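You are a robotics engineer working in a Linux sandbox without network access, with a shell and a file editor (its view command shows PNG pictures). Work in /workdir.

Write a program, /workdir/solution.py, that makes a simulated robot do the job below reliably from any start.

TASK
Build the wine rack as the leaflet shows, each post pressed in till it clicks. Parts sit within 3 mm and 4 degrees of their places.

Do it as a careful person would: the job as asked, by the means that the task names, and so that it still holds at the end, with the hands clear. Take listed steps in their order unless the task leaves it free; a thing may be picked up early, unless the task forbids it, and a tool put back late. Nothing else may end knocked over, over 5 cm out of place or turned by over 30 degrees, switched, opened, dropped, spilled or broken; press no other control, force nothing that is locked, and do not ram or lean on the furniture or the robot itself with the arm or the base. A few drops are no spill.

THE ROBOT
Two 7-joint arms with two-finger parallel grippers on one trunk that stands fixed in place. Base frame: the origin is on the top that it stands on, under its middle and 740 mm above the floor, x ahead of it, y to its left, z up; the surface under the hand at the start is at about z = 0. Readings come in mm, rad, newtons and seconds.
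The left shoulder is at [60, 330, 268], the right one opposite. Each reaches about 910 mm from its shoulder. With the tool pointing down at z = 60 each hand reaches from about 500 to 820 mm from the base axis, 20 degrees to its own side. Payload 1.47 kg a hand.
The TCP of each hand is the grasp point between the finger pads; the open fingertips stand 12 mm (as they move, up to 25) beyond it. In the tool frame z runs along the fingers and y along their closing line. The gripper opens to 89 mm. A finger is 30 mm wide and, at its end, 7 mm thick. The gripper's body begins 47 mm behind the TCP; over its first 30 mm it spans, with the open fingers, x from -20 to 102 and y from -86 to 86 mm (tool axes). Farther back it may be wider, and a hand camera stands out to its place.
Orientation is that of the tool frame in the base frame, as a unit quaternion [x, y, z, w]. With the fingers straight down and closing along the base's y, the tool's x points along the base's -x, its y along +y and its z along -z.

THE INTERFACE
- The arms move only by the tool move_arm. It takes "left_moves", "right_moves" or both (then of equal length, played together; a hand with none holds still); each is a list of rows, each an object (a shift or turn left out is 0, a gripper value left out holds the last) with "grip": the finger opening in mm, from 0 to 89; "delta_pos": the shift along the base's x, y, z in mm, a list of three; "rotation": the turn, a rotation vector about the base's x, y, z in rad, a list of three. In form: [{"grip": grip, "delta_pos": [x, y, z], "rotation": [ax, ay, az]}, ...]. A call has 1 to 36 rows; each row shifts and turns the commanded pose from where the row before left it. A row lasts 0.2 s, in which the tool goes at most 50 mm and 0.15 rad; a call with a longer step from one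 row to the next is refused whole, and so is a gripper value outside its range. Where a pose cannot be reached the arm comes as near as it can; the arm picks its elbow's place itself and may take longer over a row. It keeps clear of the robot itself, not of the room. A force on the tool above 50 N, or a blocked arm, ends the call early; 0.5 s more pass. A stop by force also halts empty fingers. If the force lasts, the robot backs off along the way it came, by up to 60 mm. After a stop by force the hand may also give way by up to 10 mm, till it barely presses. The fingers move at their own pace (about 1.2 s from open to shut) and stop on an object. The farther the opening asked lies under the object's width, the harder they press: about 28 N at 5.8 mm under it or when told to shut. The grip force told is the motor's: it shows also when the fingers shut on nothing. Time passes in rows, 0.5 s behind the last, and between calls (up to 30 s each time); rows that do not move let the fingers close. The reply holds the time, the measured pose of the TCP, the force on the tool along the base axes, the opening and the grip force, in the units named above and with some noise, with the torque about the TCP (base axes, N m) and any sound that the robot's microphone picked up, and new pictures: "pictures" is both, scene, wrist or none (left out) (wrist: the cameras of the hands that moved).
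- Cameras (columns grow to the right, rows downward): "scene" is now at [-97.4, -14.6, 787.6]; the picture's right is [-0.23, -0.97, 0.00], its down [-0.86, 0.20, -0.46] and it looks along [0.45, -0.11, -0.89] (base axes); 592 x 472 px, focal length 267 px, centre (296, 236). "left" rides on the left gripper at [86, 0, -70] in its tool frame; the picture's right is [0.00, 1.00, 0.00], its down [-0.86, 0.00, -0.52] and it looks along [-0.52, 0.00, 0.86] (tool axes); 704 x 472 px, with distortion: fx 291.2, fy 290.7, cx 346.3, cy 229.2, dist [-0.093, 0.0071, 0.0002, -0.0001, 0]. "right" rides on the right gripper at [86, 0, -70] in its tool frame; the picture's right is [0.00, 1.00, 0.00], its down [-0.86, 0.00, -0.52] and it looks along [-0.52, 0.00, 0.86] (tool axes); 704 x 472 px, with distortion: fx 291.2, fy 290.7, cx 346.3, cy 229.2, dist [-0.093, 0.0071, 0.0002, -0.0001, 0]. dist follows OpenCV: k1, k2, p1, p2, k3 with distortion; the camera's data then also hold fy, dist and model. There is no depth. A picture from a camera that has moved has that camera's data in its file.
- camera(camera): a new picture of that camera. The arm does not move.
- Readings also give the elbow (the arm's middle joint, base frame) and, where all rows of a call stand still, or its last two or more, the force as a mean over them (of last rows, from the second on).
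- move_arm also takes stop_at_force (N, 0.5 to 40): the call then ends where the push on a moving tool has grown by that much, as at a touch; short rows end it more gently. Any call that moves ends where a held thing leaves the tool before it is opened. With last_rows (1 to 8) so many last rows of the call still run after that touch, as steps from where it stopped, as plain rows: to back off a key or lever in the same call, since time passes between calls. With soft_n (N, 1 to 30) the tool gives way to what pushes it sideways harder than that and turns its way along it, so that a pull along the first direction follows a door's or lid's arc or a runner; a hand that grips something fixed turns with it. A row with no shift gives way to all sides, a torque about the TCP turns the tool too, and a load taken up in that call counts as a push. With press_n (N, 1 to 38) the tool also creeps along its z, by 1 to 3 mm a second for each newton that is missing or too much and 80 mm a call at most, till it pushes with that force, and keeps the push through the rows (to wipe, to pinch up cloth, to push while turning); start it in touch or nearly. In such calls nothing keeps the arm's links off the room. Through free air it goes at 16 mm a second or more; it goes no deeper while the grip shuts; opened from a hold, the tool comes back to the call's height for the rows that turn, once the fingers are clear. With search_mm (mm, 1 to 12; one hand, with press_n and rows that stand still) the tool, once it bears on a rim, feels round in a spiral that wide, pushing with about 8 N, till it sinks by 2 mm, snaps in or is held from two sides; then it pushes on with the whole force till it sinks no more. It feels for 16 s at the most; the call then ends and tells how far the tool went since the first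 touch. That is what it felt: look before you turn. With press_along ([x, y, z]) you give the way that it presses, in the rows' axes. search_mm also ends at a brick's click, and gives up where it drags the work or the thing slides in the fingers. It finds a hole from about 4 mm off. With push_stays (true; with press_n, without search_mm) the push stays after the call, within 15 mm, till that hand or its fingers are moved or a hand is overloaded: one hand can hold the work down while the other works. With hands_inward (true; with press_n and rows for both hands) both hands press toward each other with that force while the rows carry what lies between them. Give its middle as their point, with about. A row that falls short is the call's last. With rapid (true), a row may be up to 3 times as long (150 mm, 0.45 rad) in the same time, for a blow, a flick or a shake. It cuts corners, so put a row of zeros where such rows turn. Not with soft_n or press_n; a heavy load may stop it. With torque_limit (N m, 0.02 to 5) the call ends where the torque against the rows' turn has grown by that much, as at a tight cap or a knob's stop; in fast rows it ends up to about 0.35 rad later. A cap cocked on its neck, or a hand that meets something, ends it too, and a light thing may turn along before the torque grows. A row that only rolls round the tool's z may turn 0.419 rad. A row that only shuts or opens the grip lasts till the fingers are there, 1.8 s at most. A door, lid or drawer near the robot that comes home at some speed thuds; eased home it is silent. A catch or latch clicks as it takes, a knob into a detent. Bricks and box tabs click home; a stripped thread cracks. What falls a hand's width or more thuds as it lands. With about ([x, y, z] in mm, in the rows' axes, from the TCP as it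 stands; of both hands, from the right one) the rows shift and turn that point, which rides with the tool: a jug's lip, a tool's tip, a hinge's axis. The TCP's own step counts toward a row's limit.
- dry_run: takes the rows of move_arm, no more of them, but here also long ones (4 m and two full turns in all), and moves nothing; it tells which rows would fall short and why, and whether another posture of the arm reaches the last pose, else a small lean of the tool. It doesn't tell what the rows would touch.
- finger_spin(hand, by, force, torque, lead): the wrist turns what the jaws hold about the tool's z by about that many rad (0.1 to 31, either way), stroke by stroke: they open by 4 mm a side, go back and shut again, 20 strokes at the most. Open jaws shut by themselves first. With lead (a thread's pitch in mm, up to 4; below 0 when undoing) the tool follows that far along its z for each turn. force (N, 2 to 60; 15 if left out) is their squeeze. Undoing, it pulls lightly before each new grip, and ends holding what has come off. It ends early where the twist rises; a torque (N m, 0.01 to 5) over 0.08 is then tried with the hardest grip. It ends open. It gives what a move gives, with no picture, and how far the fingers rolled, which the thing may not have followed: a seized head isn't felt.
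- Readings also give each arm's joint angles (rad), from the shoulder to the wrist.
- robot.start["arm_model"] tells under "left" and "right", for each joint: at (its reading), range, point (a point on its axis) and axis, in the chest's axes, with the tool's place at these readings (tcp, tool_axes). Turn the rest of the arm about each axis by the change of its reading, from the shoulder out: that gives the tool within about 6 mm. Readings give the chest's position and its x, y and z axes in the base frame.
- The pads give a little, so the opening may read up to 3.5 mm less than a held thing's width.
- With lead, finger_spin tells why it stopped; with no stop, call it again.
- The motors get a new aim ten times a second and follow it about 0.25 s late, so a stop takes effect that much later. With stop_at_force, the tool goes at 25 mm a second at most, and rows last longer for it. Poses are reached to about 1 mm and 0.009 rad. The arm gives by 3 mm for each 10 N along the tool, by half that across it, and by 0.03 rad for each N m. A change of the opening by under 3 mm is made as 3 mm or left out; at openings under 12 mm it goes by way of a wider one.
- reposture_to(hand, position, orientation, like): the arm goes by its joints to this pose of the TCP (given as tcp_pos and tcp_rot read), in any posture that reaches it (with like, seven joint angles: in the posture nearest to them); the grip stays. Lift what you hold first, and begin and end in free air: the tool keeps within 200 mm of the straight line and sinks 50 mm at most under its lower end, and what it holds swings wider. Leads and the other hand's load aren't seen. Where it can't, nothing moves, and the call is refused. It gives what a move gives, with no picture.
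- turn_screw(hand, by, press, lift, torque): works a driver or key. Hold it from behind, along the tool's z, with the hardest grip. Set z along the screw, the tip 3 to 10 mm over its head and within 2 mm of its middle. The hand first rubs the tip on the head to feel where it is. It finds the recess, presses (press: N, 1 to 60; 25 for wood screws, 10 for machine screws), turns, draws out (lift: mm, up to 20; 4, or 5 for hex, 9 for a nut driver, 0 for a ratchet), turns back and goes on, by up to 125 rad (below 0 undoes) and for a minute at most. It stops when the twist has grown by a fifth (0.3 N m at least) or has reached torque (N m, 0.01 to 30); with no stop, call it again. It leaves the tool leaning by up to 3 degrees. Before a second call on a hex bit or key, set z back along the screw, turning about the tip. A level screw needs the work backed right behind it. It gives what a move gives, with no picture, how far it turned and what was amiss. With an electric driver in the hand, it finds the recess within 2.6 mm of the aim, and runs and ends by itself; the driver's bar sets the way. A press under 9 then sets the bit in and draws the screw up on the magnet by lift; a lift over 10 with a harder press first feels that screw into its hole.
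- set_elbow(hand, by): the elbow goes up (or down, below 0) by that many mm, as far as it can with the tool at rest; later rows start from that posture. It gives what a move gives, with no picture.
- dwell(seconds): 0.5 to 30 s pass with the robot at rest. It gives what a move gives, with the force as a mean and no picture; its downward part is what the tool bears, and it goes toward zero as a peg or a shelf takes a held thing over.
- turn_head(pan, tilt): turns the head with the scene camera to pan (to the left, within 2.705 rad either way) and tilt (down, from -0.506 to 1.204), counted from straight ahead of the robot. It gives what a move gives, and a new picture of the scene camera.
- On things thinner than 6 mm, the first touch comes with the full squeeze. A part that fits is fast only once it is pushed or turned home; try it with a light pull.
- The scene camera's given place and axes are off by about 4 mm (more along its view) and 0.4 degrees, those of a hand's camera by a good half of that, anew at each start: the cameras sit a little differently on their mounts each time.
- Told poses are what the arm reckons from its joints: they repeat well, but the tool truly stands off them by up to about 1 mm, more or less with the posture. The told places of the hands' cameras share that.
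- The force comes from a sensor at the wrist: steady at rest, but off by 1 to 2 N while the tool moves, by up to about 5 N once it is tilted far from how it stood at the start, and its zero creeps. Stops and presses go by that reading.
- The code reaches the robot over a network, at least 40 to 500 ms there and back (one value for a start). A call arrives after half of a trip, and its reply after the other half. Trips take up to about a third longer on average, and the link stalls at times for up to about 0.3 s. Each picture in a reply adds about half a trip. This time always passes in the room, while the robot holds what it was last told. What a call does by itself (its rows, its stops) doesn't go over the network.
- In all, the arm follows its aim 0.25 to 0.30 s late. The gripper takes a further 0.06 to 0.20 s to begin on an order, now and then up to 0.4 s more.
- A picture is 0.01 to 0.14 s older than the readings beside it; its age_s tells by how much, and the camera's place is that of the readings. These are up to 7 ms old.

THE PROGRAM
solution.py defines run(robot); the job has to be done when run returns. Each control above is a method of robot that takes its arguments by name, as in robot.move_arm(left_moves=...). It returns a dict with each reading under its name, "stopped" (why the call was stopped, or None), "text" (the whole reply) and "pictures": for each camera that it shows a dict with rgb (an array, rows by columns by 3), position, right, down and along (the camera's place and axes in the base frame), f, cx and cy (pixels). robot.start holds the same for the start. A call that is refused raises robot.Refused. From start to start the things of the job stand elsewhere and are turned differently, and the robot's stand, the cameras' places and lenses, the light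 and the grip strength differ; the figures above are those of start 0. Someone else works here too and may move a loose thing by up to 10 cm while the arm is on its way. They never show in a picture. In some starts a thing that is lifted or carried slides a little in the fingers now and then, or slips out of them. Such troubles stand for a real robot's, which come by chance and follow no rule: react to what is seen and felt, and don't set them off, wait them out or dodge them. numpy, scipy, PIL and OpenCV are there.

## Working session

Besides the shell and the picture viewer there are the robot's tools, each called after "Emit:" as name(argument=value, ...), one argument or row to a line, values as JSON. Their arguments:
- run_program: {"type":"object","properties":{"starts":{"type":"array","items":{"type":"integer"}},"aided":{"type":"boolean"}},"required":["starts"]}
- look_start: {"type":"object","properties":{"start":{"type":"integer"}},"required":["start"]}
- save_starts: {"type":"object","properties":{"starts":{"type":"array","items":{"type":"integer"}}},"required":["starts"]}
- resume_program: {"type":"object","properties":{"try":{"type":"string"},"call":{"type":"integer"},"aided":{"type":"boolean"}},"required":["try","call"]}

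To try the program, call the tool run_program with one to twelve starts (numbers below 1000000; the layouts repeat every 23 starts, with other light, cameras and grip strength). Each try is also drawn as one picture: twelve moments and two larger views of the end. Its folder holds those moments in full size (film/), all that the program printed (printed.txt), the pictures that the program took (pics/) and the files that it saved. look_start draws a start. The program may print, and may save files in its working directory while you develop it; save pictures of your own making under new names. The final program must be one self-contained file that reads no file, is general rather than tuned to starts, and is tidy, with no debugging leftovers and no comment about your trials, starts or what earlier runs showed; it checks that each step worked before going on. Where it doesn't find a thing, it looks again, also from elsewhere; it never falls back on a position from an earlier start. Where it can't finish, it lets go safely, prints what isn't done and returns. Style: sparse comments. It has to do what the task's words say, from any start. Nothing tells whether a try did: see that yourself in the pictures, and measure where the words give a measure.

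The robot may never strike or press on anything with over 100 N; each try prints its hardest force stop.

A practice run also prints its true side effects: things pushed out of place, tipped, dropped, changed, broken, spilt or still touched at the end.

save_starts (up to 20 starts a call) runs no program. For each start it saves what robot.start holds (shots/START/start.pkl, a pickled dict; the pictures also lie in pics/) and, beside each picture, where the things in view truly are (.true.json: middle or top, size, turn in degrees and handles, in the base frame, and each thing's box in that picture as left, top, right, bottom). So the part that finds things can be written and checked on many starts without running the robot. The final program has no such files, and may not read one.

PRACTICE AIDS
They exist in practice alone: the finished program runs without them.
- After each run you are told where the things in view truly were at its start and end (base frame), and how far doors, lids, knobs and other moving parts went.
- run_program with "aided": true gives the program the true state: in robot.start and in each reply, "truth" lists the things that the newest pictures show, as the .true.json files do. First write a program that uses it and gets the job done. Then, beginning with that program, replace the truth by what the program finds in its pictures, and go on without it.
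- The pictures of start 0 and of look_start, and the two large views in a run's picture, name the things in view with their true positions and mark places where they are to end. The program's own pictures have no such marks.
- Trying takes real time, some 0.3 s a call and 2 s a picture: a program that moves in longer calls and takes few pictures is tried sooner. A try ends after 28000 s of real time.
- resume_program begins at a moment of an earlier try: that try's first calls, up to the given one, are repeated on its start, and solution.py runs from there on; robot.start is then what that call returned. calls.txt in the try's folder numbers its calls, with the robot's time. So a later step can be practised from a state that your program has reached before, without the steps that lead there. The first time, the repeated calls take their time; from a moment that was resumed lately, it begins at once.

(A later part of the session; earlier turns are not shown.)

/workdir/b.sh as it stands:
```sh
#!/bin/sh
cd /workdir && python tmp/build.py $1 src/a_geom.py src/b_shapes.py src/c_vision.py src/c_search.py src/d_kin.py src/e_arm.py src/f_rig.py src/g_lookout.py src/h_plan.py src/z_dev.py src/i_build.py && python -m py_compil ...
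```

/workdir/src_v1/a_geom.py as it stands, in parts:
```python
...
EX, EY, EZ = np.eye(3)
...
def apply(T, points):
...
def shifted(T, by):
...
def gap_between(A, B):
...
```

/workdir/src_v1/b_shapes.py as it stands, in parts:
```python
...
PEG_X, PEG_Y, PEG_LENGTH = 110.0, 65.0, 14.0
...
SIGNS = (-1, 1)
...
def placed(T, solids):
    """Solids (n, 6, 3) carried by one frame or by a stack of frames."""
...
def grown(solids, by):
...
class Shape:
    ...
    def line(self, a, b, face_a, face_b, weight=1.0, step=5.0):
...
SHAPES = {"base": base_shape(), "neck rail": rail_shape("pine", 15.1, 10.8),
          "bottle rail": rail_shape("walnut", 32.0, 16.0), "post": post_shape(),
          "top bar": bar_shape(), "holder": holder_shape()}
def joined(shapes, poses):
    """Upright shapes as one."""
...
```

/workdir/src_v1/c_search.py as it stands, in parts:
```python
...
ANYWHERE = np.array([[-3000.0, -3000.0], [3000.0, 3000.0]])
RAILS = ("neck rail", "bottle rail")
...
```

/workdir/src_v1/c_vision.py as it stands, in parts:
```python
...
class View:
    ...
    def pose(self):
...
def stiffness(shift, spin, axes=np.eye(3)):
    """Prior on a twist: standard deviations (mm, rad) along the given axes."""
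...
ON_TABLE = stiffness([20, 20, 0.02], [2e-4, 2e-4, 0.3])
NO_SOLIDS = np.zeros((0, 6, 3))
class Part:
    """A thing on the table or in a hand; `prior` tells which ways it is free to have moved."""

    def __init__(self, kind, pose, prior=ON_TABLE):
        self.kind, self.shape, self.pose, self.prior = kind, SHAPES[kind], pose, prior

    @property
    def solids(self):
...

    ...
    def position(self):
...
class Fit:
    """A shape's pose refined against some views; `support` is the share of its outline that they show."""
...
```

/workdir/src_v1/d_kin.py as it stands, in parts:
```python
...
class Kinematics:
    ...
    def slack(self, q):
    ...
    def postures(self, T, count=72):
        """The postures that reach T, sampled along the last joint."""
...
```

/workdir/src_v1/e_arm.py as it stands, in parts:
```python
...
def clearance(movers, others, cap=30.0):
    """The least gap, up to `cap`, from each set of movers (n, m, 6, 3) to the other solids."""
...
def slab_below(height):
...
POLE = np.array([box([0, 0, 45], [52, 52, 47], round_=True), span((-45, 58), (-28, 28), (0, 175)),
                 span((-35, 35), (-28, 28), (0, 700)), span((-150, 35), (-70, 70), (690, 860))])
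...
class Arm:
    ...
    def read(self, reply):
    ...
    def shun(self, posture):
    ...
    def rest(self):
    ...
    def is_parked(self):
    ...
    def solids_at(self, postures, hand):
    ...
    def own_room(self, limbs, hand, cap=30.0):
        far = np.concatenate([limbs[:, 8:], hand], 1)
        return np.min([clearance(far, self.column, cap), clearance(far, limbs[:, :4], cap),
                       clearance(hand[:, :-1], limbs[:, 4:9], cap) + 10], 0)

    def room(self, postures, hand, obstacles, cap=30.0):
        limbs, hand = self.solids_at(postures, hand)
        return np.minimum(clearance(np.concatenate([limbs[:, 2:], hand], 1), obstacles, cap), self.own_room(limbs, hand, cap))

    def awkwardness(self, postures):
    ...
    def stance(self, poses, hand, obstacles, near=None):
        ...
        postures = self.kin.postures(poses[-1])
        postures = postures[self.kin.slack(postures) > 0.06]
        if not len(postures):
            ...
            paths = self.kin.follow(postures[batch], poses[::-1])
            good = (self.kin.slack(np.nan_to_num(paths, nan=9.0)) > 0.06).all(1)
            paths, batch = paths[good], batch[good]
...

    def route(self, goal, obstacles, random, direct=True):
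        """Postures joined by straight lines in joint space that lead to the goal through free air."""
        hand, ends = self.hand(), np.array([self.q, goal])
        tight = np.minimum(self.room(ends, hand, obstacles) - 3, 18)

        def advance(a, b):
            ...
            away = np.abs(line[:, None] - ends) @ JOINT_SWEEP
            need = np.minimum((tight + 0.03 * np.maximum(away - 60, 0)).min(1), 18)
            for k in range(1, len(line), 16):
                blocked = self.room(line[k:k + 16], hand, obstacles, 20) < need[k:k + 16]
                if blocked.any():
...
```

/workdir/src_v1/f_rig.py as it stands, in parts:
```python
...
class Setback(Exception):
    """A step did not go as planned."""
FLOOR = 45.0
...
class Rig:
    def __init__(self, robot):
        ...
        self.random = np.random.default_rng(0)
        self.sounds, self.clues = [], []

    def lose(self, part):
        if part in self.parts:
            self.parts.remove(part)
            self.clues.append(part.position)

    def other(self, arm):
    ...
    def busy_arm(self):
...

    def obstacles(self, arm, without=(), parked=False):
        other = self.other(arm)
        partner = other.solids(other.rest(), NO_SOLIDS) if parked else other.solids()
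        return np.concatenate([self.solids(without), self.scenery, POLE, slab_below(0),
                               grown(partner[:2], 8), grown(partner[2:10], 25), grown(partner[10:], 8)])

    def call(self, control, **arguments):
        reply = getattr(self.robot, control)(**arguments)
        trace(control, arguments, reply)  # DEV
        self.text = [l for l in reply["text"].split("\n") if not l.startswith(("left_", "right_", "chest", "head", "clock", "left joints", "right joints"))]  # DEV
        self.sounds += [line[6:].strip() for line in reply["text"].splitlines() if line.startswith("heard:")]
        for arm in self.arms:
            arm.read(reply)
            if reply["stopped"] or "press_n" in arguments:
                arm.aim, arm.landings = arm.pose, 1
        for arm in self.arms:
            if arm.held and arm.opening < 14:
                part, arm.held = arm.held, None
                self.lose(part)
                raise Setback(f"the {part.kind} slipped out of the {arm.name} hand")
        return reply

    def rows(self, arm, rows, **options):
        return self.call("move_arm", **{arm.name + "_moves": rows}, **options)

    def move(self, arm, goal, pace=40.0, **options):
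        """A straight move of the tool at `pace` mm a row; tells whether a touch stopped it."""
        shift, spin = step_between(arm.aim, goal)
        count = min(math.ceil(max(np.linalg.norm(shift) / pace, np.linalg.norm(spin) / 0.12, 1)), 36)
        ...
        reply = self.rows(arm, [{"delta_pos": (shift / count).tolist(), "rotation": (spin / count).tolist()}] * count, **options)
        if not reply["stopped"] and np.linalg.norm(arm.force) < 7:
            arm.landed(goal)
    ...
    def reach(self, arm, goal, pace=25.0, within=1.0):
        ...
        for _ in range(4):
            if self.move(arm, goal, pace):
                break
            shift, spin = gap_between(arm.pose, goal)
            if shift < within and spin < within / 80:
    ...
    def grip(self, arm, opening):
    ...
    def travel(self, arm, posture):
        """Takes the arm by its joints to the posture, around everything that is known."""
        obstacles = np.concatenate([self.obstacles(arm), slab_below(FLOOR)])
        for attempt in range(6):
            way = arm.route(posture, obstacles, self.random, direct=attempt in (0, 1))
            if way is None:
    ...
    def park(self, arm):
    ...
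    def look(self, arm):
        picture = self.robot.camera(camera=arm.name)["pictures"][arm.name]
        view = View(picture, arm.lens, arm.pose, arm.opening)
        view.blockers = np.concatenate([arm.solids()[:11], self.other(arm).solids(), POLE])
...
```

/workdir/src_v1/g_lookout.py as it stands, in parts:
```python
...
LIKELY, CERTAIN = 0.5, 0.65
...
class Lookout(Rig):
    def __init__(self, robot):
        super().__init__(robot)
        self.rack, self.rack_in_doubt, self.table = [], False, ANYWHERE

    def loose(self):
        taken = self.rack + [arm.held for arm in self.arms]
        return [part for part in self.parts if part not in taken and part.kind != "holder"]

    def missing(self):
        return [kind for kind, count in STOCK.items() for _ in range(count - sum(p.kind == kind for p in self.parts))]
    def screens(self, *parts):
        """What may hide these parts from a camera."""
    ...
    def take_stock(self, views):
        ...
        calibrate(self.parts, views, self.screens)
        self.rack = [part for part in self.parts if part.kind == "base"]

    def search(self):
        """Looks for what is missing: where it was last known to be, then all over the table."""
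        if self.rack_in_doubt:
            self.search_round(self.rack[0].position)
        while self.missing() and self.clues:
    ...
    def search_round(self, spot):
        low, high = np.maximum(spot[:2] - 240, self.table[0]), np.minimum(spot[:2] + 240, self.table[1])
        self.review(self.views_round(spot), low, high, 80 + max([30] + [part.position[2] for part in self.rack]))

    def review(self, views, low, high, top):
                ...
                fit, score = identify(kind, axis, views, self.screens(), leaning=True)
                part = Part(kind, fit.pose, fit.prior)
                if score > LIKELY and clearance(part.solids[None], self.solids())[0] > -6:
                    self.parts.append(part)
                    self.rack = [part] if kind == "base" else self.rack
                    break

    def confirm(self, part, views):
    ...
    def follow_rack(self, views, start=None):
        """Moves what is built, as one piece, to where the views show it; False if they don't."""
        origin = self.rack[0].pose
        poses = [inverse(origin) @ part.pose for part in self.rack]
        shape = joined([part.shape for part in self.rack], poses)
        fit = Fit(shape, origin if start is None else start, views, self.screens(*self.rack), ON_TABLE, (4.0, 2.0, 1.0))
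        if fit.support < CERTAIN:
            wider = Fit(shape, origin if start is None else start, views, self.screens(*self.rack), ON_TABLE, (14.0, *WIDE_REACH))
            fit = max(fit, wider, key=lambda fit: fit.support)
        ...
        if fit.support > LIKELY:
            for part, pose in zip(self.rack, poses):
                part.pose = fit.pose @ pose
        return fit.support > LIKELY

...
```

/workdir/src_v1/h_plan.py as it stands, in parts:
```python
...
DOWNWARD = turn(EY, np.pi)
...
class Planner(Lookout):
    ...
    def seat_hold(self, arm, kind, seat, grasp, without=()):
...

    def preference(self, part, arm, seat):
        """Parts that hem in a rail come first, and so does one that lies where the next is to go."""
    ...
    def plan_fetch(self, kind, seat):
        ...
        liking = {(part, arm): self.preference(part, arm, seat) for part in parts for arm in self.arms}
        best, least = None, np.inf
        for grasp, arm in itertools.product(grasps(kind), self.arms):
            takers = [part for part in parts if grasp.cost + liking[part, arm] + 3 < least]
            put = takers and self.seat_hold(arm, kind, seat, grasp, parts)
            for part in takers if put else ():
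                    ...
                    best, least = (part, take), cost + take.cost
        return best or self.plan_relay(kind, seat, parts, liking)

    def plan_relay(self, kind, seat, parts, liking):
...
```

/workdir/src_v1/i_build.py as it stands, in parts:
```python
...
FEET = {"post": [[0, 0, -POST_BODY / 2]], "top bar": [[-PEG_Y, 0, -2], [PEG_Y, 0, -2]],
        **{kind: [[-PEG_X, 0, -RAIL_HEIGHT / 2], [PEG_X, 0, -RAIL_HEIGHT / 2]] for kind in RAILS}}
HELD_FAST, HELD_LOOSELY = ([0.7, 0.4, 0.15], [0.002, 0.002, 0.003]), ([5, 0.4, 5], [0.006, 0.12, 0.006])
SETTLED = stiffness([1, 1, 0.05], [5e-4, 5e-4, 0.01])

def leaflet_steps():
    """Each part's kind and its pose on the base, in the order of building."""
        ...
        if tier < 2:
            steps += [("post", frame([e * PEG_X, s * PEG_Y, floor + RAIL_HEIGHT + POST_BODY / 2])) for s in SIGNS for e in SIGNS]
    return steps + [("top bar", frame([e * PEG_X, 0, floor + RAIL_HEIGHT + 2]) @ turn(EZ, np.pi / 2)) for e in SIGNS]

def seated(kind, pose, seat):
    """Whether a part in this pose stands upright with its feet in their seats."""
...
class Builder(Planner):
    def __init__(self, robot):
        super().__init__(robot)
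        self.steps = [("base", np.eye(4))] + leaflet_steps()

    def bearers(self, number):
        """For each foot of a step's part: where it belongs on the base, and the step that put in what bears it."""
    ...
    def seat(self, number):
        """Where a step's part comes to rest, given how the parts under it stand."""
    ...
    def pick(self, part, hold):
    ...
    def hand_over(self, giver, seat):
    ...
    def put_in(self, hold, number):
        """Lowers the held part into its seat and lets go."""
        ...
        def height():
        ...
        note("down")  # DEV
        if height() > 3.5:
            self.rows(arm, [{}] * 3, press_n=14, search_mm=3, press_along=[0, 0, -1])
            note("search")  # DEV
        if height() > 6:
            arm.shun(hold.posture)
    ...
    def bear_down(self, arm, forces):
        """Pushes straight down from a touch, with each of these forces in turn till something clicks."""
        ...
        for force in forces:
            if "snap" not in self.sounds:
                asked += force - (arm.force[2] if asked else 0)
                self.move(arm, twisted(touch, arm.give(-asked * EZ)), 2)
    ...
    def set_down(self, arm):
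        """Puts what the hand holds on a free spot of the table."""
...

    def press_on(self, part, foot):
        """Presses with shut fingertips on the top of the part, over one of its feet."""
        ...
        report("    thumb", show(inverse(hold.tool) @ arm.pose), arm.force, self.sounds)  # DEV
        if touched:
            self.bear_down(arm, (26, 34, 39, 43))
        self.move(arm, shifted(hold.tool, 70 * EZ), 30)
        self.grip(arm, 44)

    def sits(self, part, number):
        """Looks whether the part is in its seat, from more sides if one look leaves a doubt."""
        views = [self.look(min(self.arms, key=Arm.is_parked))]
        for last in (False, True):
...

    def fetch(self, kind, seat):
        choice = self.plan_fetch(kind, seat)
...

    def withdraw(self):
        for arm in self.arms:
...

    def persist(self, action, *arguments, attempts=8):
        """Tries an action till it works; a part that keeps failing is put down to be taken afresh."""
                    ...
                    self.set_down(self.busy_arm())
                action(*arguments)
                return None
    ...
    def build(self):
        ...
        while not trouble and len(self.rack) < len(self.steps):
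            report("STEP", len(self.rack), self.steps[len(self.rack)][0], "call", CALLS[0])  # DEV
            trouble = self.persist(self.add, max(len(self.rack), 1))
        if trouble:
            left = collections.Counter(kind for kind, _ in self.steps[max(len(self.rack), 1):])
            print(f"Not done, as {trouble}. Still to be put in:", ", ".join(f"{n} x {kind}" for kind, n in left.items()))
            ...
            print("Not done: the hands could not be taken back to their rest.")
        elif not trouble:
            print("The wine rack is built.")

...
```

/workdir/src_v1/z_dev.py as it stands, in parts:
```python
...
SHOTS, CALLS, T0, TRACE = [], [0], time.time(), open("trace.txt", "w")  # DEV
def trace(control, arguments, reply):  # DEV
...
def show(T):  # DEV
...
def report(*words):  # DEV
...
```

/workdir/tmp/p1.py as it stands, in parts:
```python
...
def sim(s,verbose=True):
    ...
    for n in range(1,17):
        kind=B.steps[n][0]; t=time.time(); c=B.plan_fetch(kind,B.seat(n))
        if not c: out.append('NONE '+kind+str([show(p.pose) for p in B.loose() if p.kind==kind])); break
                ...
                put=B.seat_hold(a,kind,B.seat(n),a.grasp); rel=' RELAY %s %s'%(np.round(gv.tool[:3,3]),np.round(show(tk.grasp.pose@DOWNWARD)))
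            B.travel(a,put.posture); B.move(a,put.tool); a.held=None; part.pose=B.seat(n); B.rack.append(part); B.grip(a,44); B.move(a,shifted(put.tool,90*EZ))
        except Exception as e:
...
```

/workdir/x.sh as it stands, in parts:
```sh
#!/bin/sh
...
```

```bash
cd /workdir; cat > tmp/ed.py <<'E'
def sub(path, *pairs):
    s=open('/workdir/src/'+path).read()
    for a,b in zip(pairs[::2],pairs[1::2]):
        assert s.count(a)==1,(s.count(a),a)
        s=s.replace(a,b)
    open('/workdir/src/'+path,'w').write(s)
def between(path,a,b,new):
    s=open('/workdir/src/'+path).read()
    assert s.count(a)==1,(s.count(a),a)
    i=s.index(a); j=s.index(b,i+1) if b else len(s)
    open('/workdir/src/'+path,'w').write(s[:i]+new+s[j:])
E
cat > tmp/a.py <<'E'
from ed import *
sub('e_arm.py',
'''        return np.min([clearance(far, self.column, cap), clearance(far, limbs[:, :4], cap),
                       clearance(hand[:, :-1], limbs[:, 4:9], cap) + 10], 0)

    def room(self, postures, hand, obstacles, cap=30.0):
        limbs, hand = self.solids_at(postures, hand)
        return np.minimum(clearance(np.concatenate([limbs[:, 2:], hand], 1), obstacles, cap), self.own_room(limbs, hand, cap))
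''','''        return np.min([clearance(far, self.column, cap + 9) - 9, clearance(far, limbs[:, :4], cap + 9) - 9,
                       clearance(hand[:, :-1], limbs[:, 4:9], cap) + 10], 0)

    def room(self, postures, hand, groups, cap=30.0):
        """Each posture's gaps to each group of obstacles and to the arm itself."""
        limbs, hand = self.solids_at(postures, hand)
        movers = np.concatenate([limbs[:, 2:], hand], 1)
        return np.stack([clearance(movers, group, cap) for group in groups] + [self.own_room(limbs, hand, cap)], 1)

    def berth(self, parked=False):
        """The space round this arm that the other one has to keep out of."""
        solids = self.solids(self.rest(), NO_SOLIDS) if parked else self.solids()
        return np.concatenate([grown(solids[:2], 8), grown(solids[[2, 4]], [20, 60, 25]), grown(solids[5:10], 25), grown(solids[10:], 8)])
''',
'postures = postures[self.kin.slack(postures) > 0.06]','postures = postures[self.kin.slack(postures) > 0.12]',
'nan=9.0)) > 0.06).all(1)','nan=9.0)) > 0.12).all(1)',
'def route(self, goal, obstacles, random, direct=True):','def route(self, goal, groups, random, direct=True):',
'self.room(ends, hand, obstacles) - 3','self.room(ends, hand, groups) - 3',
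'(tight + 0.03 * np.maximum(away - 60, 0)).min(1)','(tight + 0.03 * np.maximum(away[..., None] - 60, 0)).min(1)',
'blocked = self.room(line[k:k + 16], hand, obstacles, 20) < need[k:k + 16]','blocked = (self.room(line[k:k + 16], hand, groups, 20) < need[k:k + 16]).any(1)')
sub('c_vision.py','''        self.kind, self.shape, self.pose, self.prior = kind, SHAPES[kind], pose, prior
''','''        self.kind, self.shape, self.pose, self.prior = kind, SHAPES[kind], pose, prior
        self.first_seen, self.catches = pose[:3, 3], None
''','''    """A thing on the table or in a hand; `prior` tells which ways it is free to have moved."""''',
'''    """A thing of the job. `prior` tells which ways it is free to have moved, `catches` whether posts click into it."""''')
sub('f_rig.py',
'''        self.sounds, self.clues = [], []
''','''        self.sounds, self.lost, self.clues, self.rack_in_doubt = [], [], [], False
''',
'''            self.parts.remove(part)
''','''            self.parts.remove(part)
            self.lost.append(part)
''')
between('f_rig.py','    def obstacles(','    def rows(','''    def obstacles(self, arm, without=(), parked=False):
        return np.concatenate([self.solids(without), self.scenery, POLE, slab_below(0), self.other(arm).berth(parked)])

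    def call(self, control, **arguments):
        reply = getattr(self.robot, control)(**arguments)
        trace(control, arguments, reply)  # DEV
        self.text = [l for l in reply["text"].split("\\n") if not l.startswith(("left_", "right_", "chest", "head", "clock", "left joints", "right joints"))]  # DEV
        self.listen(reply)
        self.fell_short = "out of reach" in reply["text"]
        for arm in self.arms:
            arm.read(reply)
            if reply["stopped"] or self.fell_short or "press_n" in arguments:
                arm.aim, arm.landings = arm.pose, 1
        for arm in self.arms:
            if arm.held and arm.opening < 14:
                part, arm.held, self.rack_in_doubt = arm.held, None, True
                self.lose(part)
                raise Setback(f"the {part.kind} slipped out of the {arm.name} hand")
        if reply["stopped"] and (control == "reposture_to" or "blocked" in reply["stopped"]):
            self.rack_in_doubt = True
            raise Setback("an arm met something on its way")
        return reply

    def listen(self, reply):
        self.sounds += [line[6:].strip() for line in reply["text"].splitlines() if line.startswith("heard:")]

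''')
sub('f_rig.py',
'self.sounds, self.lost, self.clues, self.rack_in_doubt = [], [], [], False','self.sounds, self.lost, self.clues = [], [], []\n        self.rack_in_doubt = self.fell_short = False',
'''        if not reply["stopped"] and np.linalg.norm(arm.force) < 7:''','''        if not reply["stopped"] and not self.fell_short and np.linalg.norm(arm.force) < 7:''',
'''            if self.move(arm, goal, pace):
                break
''','''            if self.move(arm, goal, pace) or self.fell_short:
                arm.shun(arm.q)
                raise Setback(f"the {arm.name} arm was held up")
''',
'''        obstacles = np.concatenate([self.obstacles(arm), slab_below(FLOOR)])
''','''        groups = [np.concatenate([self.solids(), self.scenery, POLE, slab_below(0)]), self.other(arm).berth(), slab_below(FLOOR)]
''','arm.route(posture, obstacles,','arm.route(posture, groups,',
'''        picture = self.robot.camera(camera=arm.name)["pictures"][arm.name]
''','''        reply = self.robot.camera(camera=arm.name)
        self.listen(reply)
        picture = reply["pictures"][arm.name]
''')
sub('g_lookout.py',
'self.rack, self.rack_in_doubt, self.table = [], False, ANYWHERE','self.rack, self.table = {}, ANYWHERE',
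'taken = self.rack + [arm.held for arm in self.arms]','taken = [*self.rack.values(), *(arm.held for arm in self.arms)]',
'self.rack = [part for part in self.parts if part.kind == "base"]','self.rack = {0: part for part in self.parts if part.kind == "base"}',
'if self.rack_in_doubt:\n','if self.rack and self.rack_in_doubt:\n',
'[part.position[2] for part in self.rack]','[part.position[2] for part in self.rack.values()]',
'''                part = Part(kind, fit.pose, fit.prior)
                if score > LIKELY and clearance(part.solids[None], self.solids())[0] > -6:
                    self.parts.append(part)
                    self.rack = [part] if kind == "base" else self.rack
                    break
''','''                if score > LIKELY and clearance(placed(fit.pose, SHAPES[kind].solids)[None], self.solids())[0] > -6:
                    self.take_in(kind, fit)
                    break

    def take_in(self, kind, fit):
        """Adds a part that has turned up, as the nearest lost one of its kind if there is one."""
        part = min((part for part in self.lost if part.kind == kind),
                   key=lambda part: gap_between(part.pose, fit.pose)[0], default=Part(kind, fit.pose))
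        part.pose, part.prior = fit.pose, fit.prior
        self.lost = [other for other in self.lost if other is not part]
        self.parts.append(part)
        if kind == "base":
            self.rack = {0: part}
''',
'''        origin = self.rack[0].pose
        poses = [inverse(origin) @ part.pose for part in self.rack]
        shape = joined([part.shape for part in self.rack], poses)
        fit = Fit(shape, origin if start is None else start, views, self.screens(*self.rack), ON_TABLE, (4.0, 2.0, 1.0))
''','''        origin, built = self.rack[0].pose, list(self.rack.values())
        shape = joined([part.shape for part in built], [inverse(origin) @ part.pose for part in built])
        fit = Fit(shape, origin if start is None else start, views, self.screens(*built), ON_TABLE, (4.0, 2.0, 1.0))
''','self.screens(*self.rack), ON_TABLE, (14.0','self.screens(*built), ON_TABLE, (14.0',
'''            for part, pose in zip(self.rack, poses):
                part.pose = fit.pose @ pose
''','''            for part in built + [part for part in self.loose() if self.on_rack(part)]:
                part.pose = fit.pose @ inverse(origin) @ part.pose
''',
'''    def missing(self):''','''    def on_rack(self, part):
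        local = apply(inverse(self.rack[0].pose), part.position)
        return local[2] > 8 and (np.abs(local[:2]) < SHAPES["base"].half[:2]).all()

    def missing(self):''')
between('h_plan.py','    def preference(','        best, least = None','''    def preference(self, part, arm):
        """Parts that hem in a rail come first."""
        rails = [rail.solids for rail in self.loose() if rail.kind in RAILS and rail is not part]
        hems = 70 - clearance(part.solids[None], np.concatenate([NO_SOLIDS, *rails]), 70)[0]
        return self.grudges[part, arm] - hems / 15 + 1.5 * (not self.other(arm).is_parked())

    def turn_of(self, part):
        """What lies on the rack is taken first; of each kind of rail the outermost is kept for the top."""
        middle = np.mean([other.first_seen[1] for other in self.parts])
        peers = [other for other in self.parts if other.kind == part.kind]
        outermost = max(peers, key=lambda other: (other.catches is False, abs(other.first_seen[1] - middle)))
        return self.grudges[part] // 3 + (part.kind in RAILS and part is outermost) - 3 * self.on_rack(part)

    def plan_fetch(self, parts, seat):
        """One of these parts and a hold on it from which it can be seated, directly or by way of the other hand."""
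        for _, group in itertools.groupby(sorted(parts, key=self.turn_of), self.turn_of):
            group = list(group)
            liking = {(part, arm): self.preference(part, arm) for part in group for arm in self.arms}
            choice = self.plan_direct(group[0].kind, seat, group, liking) or self.plan_relay(group[0].kind, seat, group, liking)
            if choice:
                return choice
        return None

    def plan_direct(self, kind, seat, parts, liking):
''')
sub('h_plan.py','        return best or self.plan_relay(kind, seat, parts, liking)','        return best',
'put = takers and self.seat_hold(arm, kind, seat, grasp, parts)','put = takers and self.seat_hold(arm, kind, seat, grasp, parts)')
sub('i_build.py',
'for s in SIGNS for e in SIGNS]\n    return','for e in SIGNS for s in SIGNS]\n    return',
'''        if height() > 3.5:
''','''        if 3.5 < height() < PEG_LENGTH + 3:
''','if height() > 6:','if not -10 < height() < 6:',
'''        if touched:
            self.bear_down(arm, (26, 34, 39, 43))
        self.move(arm, shifted(hold.tool, 70 * EZ), 30)
        self.grip(arm, 44)
''','''        if touched:
            self.bear_down(arm, forces)
        self.move(arm, shifted(hold.tool, 70 * EZ), 30)
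        self.grip(arm, 44)
        if not touched:
            self.lose(part)
            raise Setback(f"the {part.kind} is not where it was put")
''','def press_on(self, part, foot):','def press_on(self, part, foot, forces):')
between('i_build.py','    def fetch(','    def withdraw(','''    def fetch(self, kind, parts, seat):
        choice = self.plan_fetch(parts, seat)
        if not choice:
            raise Setback(f"no {kind} can be reached")
        part, hold = choice
        report("  pick", hold.arm.name, show(part.pose), "grasp", show(hold.grasp.pose @ DOWNWARD), hold.opening, hold.cost)  # DEV
        self.grudges.update({part: 1, (part, hold.arm): 0.5, (part, hold.arm, id(hold.grasp)): 1.5})
        self.sounds = []
        self.pick(part, hold)
        return hold.arm

    def bring(self, parts, number):
        """Gets one of these parts into the step's seat, going on with the one in hand if there is one."""
        kind = self.steps[number][0]
        arm = self.busy_arm() or self.fetch(kind, parts, self.seat(number))
        part, hold = arm.held, self.seat_hold(arm, kind, self.seat(number), arm.grasp)
        if not hold:
            self.hand_over(arm, self.seat(number))
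            arm = self.other(arm)
            hold = self.seat_hold(arm, kind, self.seat(number), arm.grasp)
        if not hold:
            raise Setback(f"the {kind} can't be seated as it is held")
        self.park(self.other(arm))
        self.put_in(hold, number)
        if not (kind == "post" and self.clicked() or self.sits(part, number)):
            self.lose(part)
            raise Setback(f"the {kind} doesn't sit")
        return part

    def clicked(self):
        return "snap" in self.sounds

    def add(self, number):
        kind = self.steps[number][0]
        parts = [part for part in self.loose() if part.kind == kind and self.suits(part, number)]
        there = [part for part in parts if seated(kind, part.pose, self.seat(number))]
        part = there[0] if there else self.bring(parts, number)
        if kind == "top bar":
            for foot in FEET[kind]:
                self.press_on(part, foot, (20,))
        if kind != "post" or self.fasten(part, number):
            self.rack[number] = part

    def fasten(self, post, number):
        """Presses a post till it clicks; False if its rail proves to be the one without catches."""
        rail = self.rack[self.bearers(number)[0][1]]
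        for _ in range(2):
            if not self.clicked():
                self.press_on(post, FEET["post"][0], (26, 34, 39, 43))
        if self.clicked():
            rail.catches = True
        elif rail.catches or any(other.kind == rail.kind and other.catches is False for other in self.parts):
            self.silent_posts += 1
        else:
            report("PLAIN", rail.kind)  # DEV
            rail.catches = False
        return rail.catches is not False

    def suits(self, part, number):
        return part.catches is not False or number >= TOP_TIER

    def next_step(self):
        """The first step still to do, passing over the posts of a rail that has to come off again."""
        return next(number for number in range(1, len(self.steps)) if number not in self.rack
                    and all(k in self.rack and self.suits(self.rack[k], k) for _, k in self.bearers(number)))

    def advance(self):
        """Takes the next step. A rail in which no post clicks is rid of its post, put aside and kept for the top."""
        self.search()
        if not self.rack:
            raise Setback("the base is not to be seen")
        for number, part in list(self.rack.items()):
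            load = np.concatenate([NO_SOLIDS] + [other.solids for other in self.loose()])
            if not self.suits(part, number) and not self.busy_arm() and clearance(part.solids[None], load)[0] > 3:
                del self.rack[number]
        number = self.next_step()
        report("STEP", number, self.steps[number][0], "call", CALLS[0])  # DEV
        spares = [part for part in self.loose() if self.on_rack(part) and not self.suits(part, number)]
        arm = self.busy_arm()
        if arm and not self.suits(arm.held, number):
            self.set_down(arm)
        elif spares and not arm:
            self.set_down(self.fetch(spares[0].kind, spares[:1], spares[0].pose))
        else:
            self.add(number)

''')
sub('i_build.py','''            report("STEP", len(self.rack), self.steps[len(self.rack)][0], "call", CALLS[0])  # DEV
            trouble = self.persist(self.add, max(len(self.rack), 1))
''','''            trouble = self.persist(self.advance)
''','left = collections.Counter(kind for kind, _ in self.steps[max(len(self.rack), 1):])',
'left = collections.Counter(kind for number, (kind, _) in enumerate(self.steps) if number and number not in self.rack)',
'''        elif not trouble:
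''','''        elif self.silent_posts:
            print(f"Not done: {self.silent_posts} of the posts stand in their holes but did not click.")
        elif not trouble:
''','''        self.steps = [("base", np.eye(4))] + leaflet_steps()
''','''        self.steps, self.silent_posts = [("base", np.eye(4))] + leaflet_steps(), 0
''','SETTLED = stiffness(','TOP_TIER = 13\nSETTLED = stiffness(','if "snap" not in self.sounds:\n                asked','if not self.clicked():\n                asked',
'def persist(self, action, *arguments, attempts=8):','def persist(self, action, attempts=8):','action(*arguments)','action()')
E
cd tmp; python a.py && cd .. && ./b.sh && sed -i 's/B.rack=\[p for p in B.parts if p.kind==.base.\]/B.rack={0:p for p in B.parts if p.kind=="base"}/; s/c=B.plan_fetch(kind,B.seat(n))/c=B.plan_fetch([p for p in B.loose() if p.kind==kind],B.seat(n))/; s/B.rack.append(part)/B.rack[n]=part/' tmp/p1.py && cd tmp && time sh p1all.sh
```

```text
2091 solution.py
0(cpu 20, t 213, relay 1) ; 1(cpu 15, t 221, relay 1) ; 2(cpu 18, t 231, relay 1) ; 3(cpu 18, t 221, relay 1) ; 4(cpu 10, t 196, relay 0) ; 5(cpu 20, t 215, relay 1) ; 6(cpu 11, t 201, relay 0) ; 7(cpu 12, t 215, relay 0) ; 8(cpu 15, t 193, relay 0) ; 9(cpu 17, t 219, relay 1) ; 10(cpu 13, t 207, relay 0) ; 11(cpu 8, t 202, relay 0) ; 12(cpu 18, t 222, relay 1) ; 13(cpu 25, t 235, relay 2) ; 14(cpu 21, t 217, relay 1) ; 15(cpu 16, t 205, relay 0) ; 16(cpu 12, t 206, relay 0) ; 17(cpu 9, t 206, relay 0) ; 18(cpu 9, t 201, relay 0) ; 19(cpu 23, t 214, relay 0) ; 20(cpu 10, t 196, relay 0) ; 21(cpu 9, t 200, relay 0) ; 22(cpu 10, t 203, relay 0) ; 
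real	2m57.689s
user	5m37.800s
sys	0m0.730s
```

```bash
cd /workdir; cat > tmp/x_swap.py <<'E'
from i_build import *  # DEV


class Swapper(Builder):
    def turn_of(self, part):
        base = super().turn_of(part)
        return base - 2 if part.kind in RAILS and base == 1 and part.catches is None and not self.grudges[part] else base


def run(robot):
    B = Swapper(robot)
    B.steps = B.steps[:7]
    B.build()
E
./x.sh tmp/x_swap.py
```

```text
(no output)
```

Emit:
run_program(
  starts=[0,4,9,16],
)

```text
start 0: the program ran to its end; ended at 515 s after 366 calls; force stops 0; side effects: none; picture: runs/019_start0/film.png
truly, at the start (base frame, mm): wine rack base middle [338.0, -184.0, 18.0], turned 58.0 degrees; neck rail middle [314.0, 33.0, 18.0], turned -2.0 degrees; bottle rail middle [301.0, -393.0, 18.0], turned -1.0 degrees; neck rail middle [92.0, 71.0, 18.0], turned -97.0 degrees; bottle rail middle [182.0, -448.0, 18.0], turned 4.0 degrees; neck rail middle [495.0, 118.0, 18.0], turned -3.0 degrees; bottle rail middle [328.0, -506.0, 18.0], turned 3.0 degrees; top bar middle [279.0, 330.0, 11.0], turned -41.0 degrees; top bar middle [294.0, -710.0, 16.0], turned 132.0 degrees; rack post middle [195.0, 185.0, 51.0], turned -90.0 degrees; rack post middle [260.0, 185.0, 51.0], turned -90.0 degrees; rack post middle [195.0, -565.0, 51.0], turned -90.0 degrees; rack post middle [260.0, -565.0, 51.0], turned -90.0 degrees; rack post middle [325.0, 185.0, 51.0], turned -90.0 degrees; rack post middle [390.0, 185.0, 51.0], turned -90.0 degrees; rack post middle [325.0, -565.0, 51.0], turned -90.0 degrees
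truly, at the end (base frame, mm): wine rack base middle [331.0, -183.0, 18.0], turned 56.0 degrees; neck rail middle [385.0, -219.0, 40.0], turned 56.0 degrees; bottle rail middle [277.0, -147.0, 40.0], turned 57.0 degrees; neck rail middle [92.0, 71.0, 18.0], turned -97.0 degrees; bottle rail middle [182.0, -448.0, 18.0], turned 4.0 degrees; neck rail middle [490.0, 210.0, 18.0], turned -90.0 degrees; bottle rail middle [221.0, -14.0, 18.0], turned 45.0 degrees; top bar middle [279.0, 330.0, 11.0], turned -41.0 degrees; top bar middle [294.0, -710.0, 16.0], turned 132.0 degrees; rack post middle [195.0, 185.0, 51.0], turned -90.0 degrees; rack post middle [260.0, 185.0, 51.0], turned -90.0 degrees; rack post middle [195.0, -565.0, 51.0], turned -90.0 degrees; rack post middle [260.0, -565.0, 51.0], turned -90.0 degrees; rack post middle [445.0, -127.0, 91.0], turned -95.0 degrees; rack post middle [337.0, -55.0, 91.0], turned -131.0 degrees; rack post middle [216.0, -239.0, 91.0], turned -101.0 degrees
The wine rack is built.

start 4: the program ran to its end; ended at 555 s after 323 calls; force stops 0; side effects: none; picture: runs/019_start4/film.png
truly, at the start (base frame, mm): wine rack base middle [338.0, 130.0, 18.0], turned -73.0 degrees; neck rail middle [290.0, 331.0, 18.0], turned 3.0 degrees; bottle rail middle [142.0, 119.0, 18.0], turned 76.0 degrees; neck rail middle [333.0, 382.0, 18.0], turned 3.0 degrees; bottle rail middle [359.0, -123.0, 18.0], turned 4.0 degrees; neck rail middle [208.0, 448.0, 18.0], turned 1.0 degrees; bottle rail middle [136.0, -151.0, 18.0], turned 95.0 degrees; top bar middle [410.0, 668.0, 16.0], turned 99.0 degrees; top bar middle [335.0, -373.0, 16.0], turned 99.0 degrees; rack post middle [245.0, 535.0,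 51.0], turned -90.0 degrees; rack post middle [310.0, 535.0, 51.0], turned -90.0 degrees; rack post middle [245.0, -215.0, 51.0], turned -90.0 degrees; rack post middle [310.0, -215.0, 51.0], turned -90.0 degrees; rack post middle [375.0, 535.0, 51.0], turned -90.0 degrees; rack post middle [440.0, 535.0, 51.0], turned -90.0 degrees; rack post middle [375.0, -215.0, 51.0], turned -90.0 degrees
truly, at the end (base frame, mm): 
The wine rack is built.

start 9: the program ran to its end; ended at 564 s after 357 calls; force stops 0; side effects: none; picture: runs/019_start9/film.png
truly, at the start (base frame, mm): wine rack base middle [257.0, -35.0, 18.0], turned -134.0 degrees; neck rail middle [267.0, 163.0, 18.0], turned -5.0 degrees; bottle rail middle [305.0, -238.0, 18.0], turned -4.0 degrees; neck rail middle [350.0, 212.0, 18.0], turned 0.0 degrees; bottle rail middle [353.0, -305.0, 18.0], turned 0.0 degrees; neck rail middle [315.0, 262.0, 18.0], turned -3.0 degrees; bottle rail middle [389.0, -361.0, 18.0], turned 0.0 degrees; top bar middle [602.0, 269.0, 16.0], turned 30.0 degrees; top bar middle [371.0, -581.0, 16.0], turned -50.0 degrees; rack post middle [245.0, 335.0, 51.0], turned -90.0 degrees; rack post middle [310.0, 335.0, 51.0], turned -90.0 degrees; rack post middle [245.0, -415.0, 51.0], turned -90.0 degrees; rack post middle [310.0, -415.0, 51.0], turned -90.0 degrees; rack post middle [375.0, 335.0, 51.0], turned -90.0 degrees; rack post middle [440.0, 335.0, 51.0], turned -90.0 degrees; rack post middle [375.0, -415.0, 51.0], turned -90.0 degrees
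truly, at the end (base frame, mm): wine rack base middle [257.0, -39.0, 18.0], turned -134.0 degrees; neck rail middle [267.0, 163.0, 18.0], turned -5.0 degrees; bottle rail middle [211.0, 7.0, 40.0], turned 46.0 degrees; neck rail middle [304.0, -84.0, 40.0], turned 46.0 degrees; bottle rail middle [353.0, -305.0, 18.0], turned 0.0 degrees; neck rail middle [491.0, -49.0, 18.0], turned -135.0 degrees; bottle rail middle [402.0, 220.0, 18.0], turned -180.0 degrees; top bar middle [602.0, 269.0, 16.0], turned 30.0 degrees; top bar middle [371.0, -581.0, 16.0], turned -50.0 degrees; rack post middle [245.0, 335.0, 51.0], turned -90.0 degrees; rack post middle [288.0, 85.0, 91.0], turned -136.0 degrees; rack post middle [245.0, -415.0, 51.0], turned -90.0 degrees; rack post middle [310.0, -415.0, 51.0], turned -90.0 degrees; rack post middle [134.0, -72.0, 91.0], turned 105.0 degrees; rack post middle [381.0, -6.0, 91.0], turned -151.0 degrees; rack post middle [375.0, -415.0, 51.0], turned -90.0 degrees
The wine rack is built.

start 16: the program ran to its end; ended at 522 s after 278 calls; force stops 0; side effects: none; picture: runs/019_start16/film.png
truly, at the start (base frame, mm): wine rack base middle [347.0, 60.0, 18.0], turned 110.0 degrees; neck rail middle [348.0, 256.0, 18.0], turned 1.0 degrees; bottle rail middle [350.0, -135.0, 18.0], turned 0.0 degrees; neck rail middle [398.0, 311.0, 18.0], turned -3.0 degrees; bottle rail middle [167.0, -190.0, 18.0], turned 0.0 degrees; neck rail middle [347.0, 368.0, 18.0], turned -6.0 degrees; bottle rail middle [327.0, -255.0, 18.0], turned -1.0 degrees; top bar middle [326.0, 588.0, 16.0], turned 82.0 degrees; top bar middle [314.0, -462.0, 16.0], turned -78.0 degrees; rack post middle [245.0, 435.0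, 51.0], turned -90.0 degrees; rack post middle [310.0, 435.0, 51.0], turned -90.0 degrees; rack post middle [245.0, -315.0, 51.0], turned -90.0 degrees; rack post middle [310.0, -315.0, 51.0], turned -90.0 degrees; rack post middle [375.0, 435.0, 51.0], turned -90.0 degrees; rack post middle [440.0, 435.0, 51.0], turned -90.0 degrees; rack post middle [375.0, -315.0, 51.0], turned -90.0 degrees
truly, at the end (base frame, mm): wine rack base middle [343.0, 62.0, 18.0], turned 109.0 degrees; neck rail middle [405.0, 83.0, 40.0], turned -71.0 degrees; bottle rail middle [281.0, 41.0, 40.0], turned -72.0 degrees; neck rail middle [398.0, 311.0, 18.0], turned -3.0 degrees; bottle rail middle [167.0, -190.0, 18.0], turned 0.0 degrees; neck rail middle [374.0, 354.0, 18.0], turned -6.0 degrees; bottle rail middle [490.0, 135.0, 18.0], turned 90.0 degrees; top bar middle [326.0, 588.0, 16.0], turned 82.0 degrees; top bar middle [314.0, -462.0, 16.0], turned -78.0 degrees; rack post middle [440.0, -22.0, 91.0], turned -142.0 degrees; rack post middle [245.0, -315.0, 51.0], turned -90.0 degrees; rack post middle [310.0, -315.0, 51.0], turned -90.0 degrees; rack post middle [370.0, 187.0, 91.0], turned -134.0 degrees; rack post middle [316.0, -63.0, 91.0], turned -178.0 degrees; rack post middle [375.0, -315.0, 51.0], turned -90.0 degrees; rack post middle [246.0, 145.0, 91.0], turned -5.0 degrees
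The wine rack is built.
```

```bash
cd /workdir; cat > tmp/tr.sh <<'E'
#!/bin/sh
# compact trace: steps, setbacks, notable events
for d in "$@"; do echo "== $d"; awk '/^STEP/{printf "\n%s:", $2} /SETBACK|PLAIN|REFUSED|leant|passed its limit|out of reach/{s=$0; sub(/^ +/,"",s); if (s ~ /^#/) {n=$1; sub(/.*w[0-9.]+ \[/,"",s); s=n " " s}; printf " <%s>", substr(s,1,70)} /^    search/{printf " search"} /^    thumb/{printf " thumb"} /SLID/{printf " slid"} /^  pick/{printf " %s", substr($2,1,1)} /^    rack/{gsub(/[][]/," "); if (($2*$2+$3*$3)>6 && $6>0.5) printf " rack(%.0f,%.0f,%.1f°)",$2,$3,$5}' /workdir/runs/$d/trace.txt | tr '\n' '|' | sed 's/|/ | /g'; echo; done
E
chmod +x tmp/tr.sh; tmp/tr.sh 019_start0 019_start4 019_start9 019_start16
```

```text
== 019_start0
 | 1: r | 2: r search | 3: r slid thumb thumb <PLAIN neck rail> | 4: r slid thumb thumb <PLAIN bottle rail> | 1: r slid | 1: r <SETBACK a neck rail is not where it was> | 1: l slid search rack(-8,2,-1.4°) | 3: r | 2: l | 2: r | 4: r search | 5: l | 6: l
== 019_start4
 | 1: l <SETBACK a neck rail is not where it was> | 1: l <SETBACK the neck rail slipped out of the left hand> | 1: l | 2: l slid | 3: l search | 4: l search thumb thumb <PLAIN bottle rail> | 5: l | 2: l slid | 2: l | 4: l | 6: l <SETBACK the post slipped out of the left hand> | 6: l search
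== 019_start9
 | 1: r search rack(1,-4,-0.5°) | 2: r <REFUSED [ 521.56 -343.39  391.27 -144.23   32.34  152.02] [ 1.11 -0.23> | 3: r thumb thumb <PLAIN neck rail> | 4: r thumb thumb <PLAIN bottle rail> | 1: r | 1: r | 3: l | 2: l | 2: l | 4: l <REFUSED [133.74 -73.59 300.8  -44.32   0.11 180.  ] [-0.39  0.61  2.09> | 5: l | 6: l
== 019_start16
 | 1: l <SETBACK a neck rail is not where it was> | 1: l | 2: l search rack(-3,3,-0.9°) | 3: l | 4: l search thumb thumb <PLAIN bottle rail> | 5: l search | 2: l | 2: l | 4: l | 6: r
```

```bash
cd /workdir; for s in 0 9 16; do grep -B9 -A4 "^    search" runs/019_start$s/trace.txt | grep -A13 -B0 "in hand" | awk '/rack|in hand|down|search|bearer|sits/' | cut -c1-200 | sed 's/  */ /g' | head -24; echo; done
```

```text
 in hand [ 0.33 0.72 -0.26 0.03 -0.08 0.02] 0.91 [ 0.28 0.74 -0.36 0.09 0.13 0.13] 0.92 99.0
 rack [-0.92 0.56 0. ] 0.06 0.86 193.5
 in hand [ 0.35 0.75 -0.28 0. -0.08 0.01] 0.81 [ 0.33 0.76 -0.41 0.04 0.12 0.07] 0.83 99.0
 rack [ 0.76 -0.34 0.01] -0.07 0.76 181.0
 down [ 3.24 0.54 -12.66 0.09 0.03 -0.09] [-1.1 -0.3 -0.2] [] 
 #79 t=129/156 right 3 rows [0 0 0] {'press_n': 14, 'search_mm': 3, 'press_along': [0, 0, -1]} -> [331.4, -73.0, 62.6] F[0.0, 0.0, 0.4] w22.1 ['the right tool went since the first touch: [-0.7, -0.
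 search [0.48 0.83 0.06 0.08 0.71 0.2 ] [0. 0. 0.4] [] ['the right tool went since the first touch: [-0.7, -0.4, -12.9]']
 rack [-0.44 0.09 0. ] 0.13 0.87 207.0
 sits [-0.46 0.28 1.08 -0.25 0.54 -0.02] 0.74 0.74 139.0
 rack [ 0.62 -0.12 -0. ] -0.11 0.9 218.5
 in hand [ 0.11 0.02 -0.04 -0.04 -0.02 0. ] 0.86 [ 0.29 0.02 -0.14 -0.04 -0.06 0.01] 0.86 70.0
 rack [-0.56 0.41 0. ] -0.04 0.92 151.5
 down [ 0.86 0.44 -12.22 -0.18 -0.19 0.03] [-0.1 0. -1.4] [] 
 #230 t=328/386 left 3 rows [0 0 0] {'press_n': 14, 'search_mm': 3, 'press_along': [0, 0, -1]} -> [383.0, -219.0, 56.7] F[-3.0, -1.1, 3.0] w22.1 ['the left tool went since the first touch: [-9.5, 1
 search [-3.19 -7.99 0.58 2.03 0.01 0.18] [-3. -1.1 3. ] [] ['the left tool went since the first touch: [-9.5, 1.3, -1.0]']
 rack [-7.6 2.3 -0. ] -1.36 0.82 252.5
 sits [-0.15 0.86 0.21 -0.2 0.03 0.22] 0.96 0.96 172.0
 bearer 2 [-0.05 0.05 0.01] 0.87 128.5
 in hand [ 0.35 0.71 -0.12 -0.05 0.07 0.08] 0.7 [-0.04 0.73 -0.29 -0.05 1.15 0.17] 0.75 97.0
 rack [-0.22 -0.17 0. ] 0.01 0.85 224.5
 bearer 2 [-0.03 0.03 0.01] 0.87 122.5
 down [ -2.42 -0.09 -12.13 0.35 0.08 -0.1 ] [0.3 0.2 0.1] [] 
 #317 t=452/527 right 3 rows [0 0 0] {'press_n': 14, 'search_mm': 3, 'press_along': [0, 0, -1]} -> [219.2, -240.2, 111.5] F[-1.0, 0.6, 1.4] w21.8 ['the right tool went since the first touch: [3.8, 
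 search [ 2.57 4.78 -1.55 -0.41 -0.61 0.92] [-1. 0.6 1.4] [] ['the right tool went since the first touch: [3.8, -3.1, 0.0]']

 in hand [-0.22 0.16 -0.11 -0.08 0.04 0. ] 0.82 [ 0.06 0.17 -0.43 -0.09 0.31 -0. ] 0.85 79.0
 rack [ 0.52 -0.03 -0. ] -0.04 0.9 56.5
 in hand [-0.22 0.14 -0.11 -0.09 0.03 0. ] 0.79 [ 0.07 0.17 -0.46 -0.12 0.31 -0.01] 0.82 79.0
 rack [-0.11 0.23 -0. ] 0.15 0.86 55.0
 down [ -0.72 0.13 -12.04 0.04 -0.16 0.14] [ 0.1 -0.3 -0.9] [] 
 #60 t=132/161 right 3 rows [0 0 0] {'press_n': 14, 'search_mm': 3, 'press_along': [0, 0, -1]} -> [288.7, -101.3, 47.4] F[-1.2, -0.2, 0.6] w21.8 ['the right tool went since the first touch: [2.0, -
 search [-0.81 4.02 5.87 0.25 -0.12 0.24] [-1.2 -0.2 0.6] [] ['the right tool went since the first touch: [2.0, -3.3, -5.7]']
 rack [ 0.88 -4.34 -0. ] -0.47 0.92 68.0
 sits [ 0.22 -0.03 1.41 -0.01 -0.65 0.08] 0.88 0.85 149.0

 in hand [0.2 0.62 0.06 0.02 0. 0.02] 0.93 [0.08 0.67 0.21 0.04 0.19 0.14] 0.94 94.5
 rack [-0.11 0.08 0. ] 0.05 0.92 224.5
 in hand [ 0.21 0.67 0.02 -0.03 0. 0.01] 0.88 [ 0.16 0.7 0.08 -0.02 0.09 0.09] 0.89 93.5
 rack [0.28 0.23 0.01] 0.05 0.83 208.0
 down [ 3.43 0.54 -12.18 -0. -0.02 -0.01] [-1.3 0.2 -1.2] [] 
 #98 t=210/216 left 3 rows [0 0 0] {'press_n': 14, 'search_mm': 3, 'press_along': [0, 0, -1]} -> [282.1, 39.7, 54.7] F[-0.3, 0.1, -0.8] w22.0 ['the left tool went since the first touch: [-4.1, 2.5,
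 search [-5.43 3.41 7.19 0.73 2.98 -0.11] [-0.3 0.1 -0.8] [] ['the left tool went since the first touch: [-4.1, 2.5, -21.1]']
 rack [-3.38 2.57 0. ] -0.92 0.9 235.0
 sits [ 0.11 0.35 0.72 -0.04 0.44 -0.52] 0.77 0.75 202.5
 bearer 2 [-0.03 0.04 -0.01] 0.8 279.0
 in hand [-0.22 0.72 -0.04 0. 0.02 0.05] 0.79 [-0.76 0.7 0.26 -0. 0.59 0.18] 0.81 74.0
 rack [ 0.06 -0.13 -0. ] -0.07 0.74 320.5
 bearer 2 [-0.05 0.12 -0.01] 0.79 256.0
 down [ -0.1 -0.29 -12.95 0.13 0.18 0.05] [-0.2 -0.1 -0.3] [] 
 #142 t=285/292 left 3 rows [0 0 0] {'press_n': 14, 'search_mm': 3, 'press_along': [0, 0, -1]} -> [316.5, -63.2, 110.6] F[-0.4, 0.2, 0.4] w21.6 ['the left tool went since the first touch: [-0.8, 0.
 search [-0.25 0.62 0.05 0.13 -0.27 -0.12] [-0.4 0.2 0.4] [] ['the left tool went since the first touch: [-0.8, 0.9, -13.0]']
 bearer 1 [0.1 0.03 0.01] 0.95 147.0
 in hand [-0.19 0.64 -0.05 -0. 0.02 0.08] 0.73 [-1.08 0.65 0.31 -0. 0.92 0.22] 0.73 77.0
 rack [0.01 0.13 0.01] -0.0 0.85 247.5
 bearer 1 [0.06 0.01 0.01] 0.9 128.5
 down [ 0.33 -0.79 -12.73 0.17 0.06 0.07] [-0.4 0.1 0.4] [] 
 #190 t=370/394 left 3 rows [0 0 0] {'press_n': 14, 'search_mm': 3, 'press_along': [0, 0, -1]} -> [369.9, 186.4, 110.3] F[-0.7, 0.2, 1.0] w21.6 ['the left tool went since the first touch: [-1.2, 0.
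 search [ 0.27 0.33 0.57 -0.15 -0.41 -0.14] [-0.7 0.2 1. ] ['snap'] ['the left tool went since the first touch: [-1.2, 0.2, -13.6]']
```

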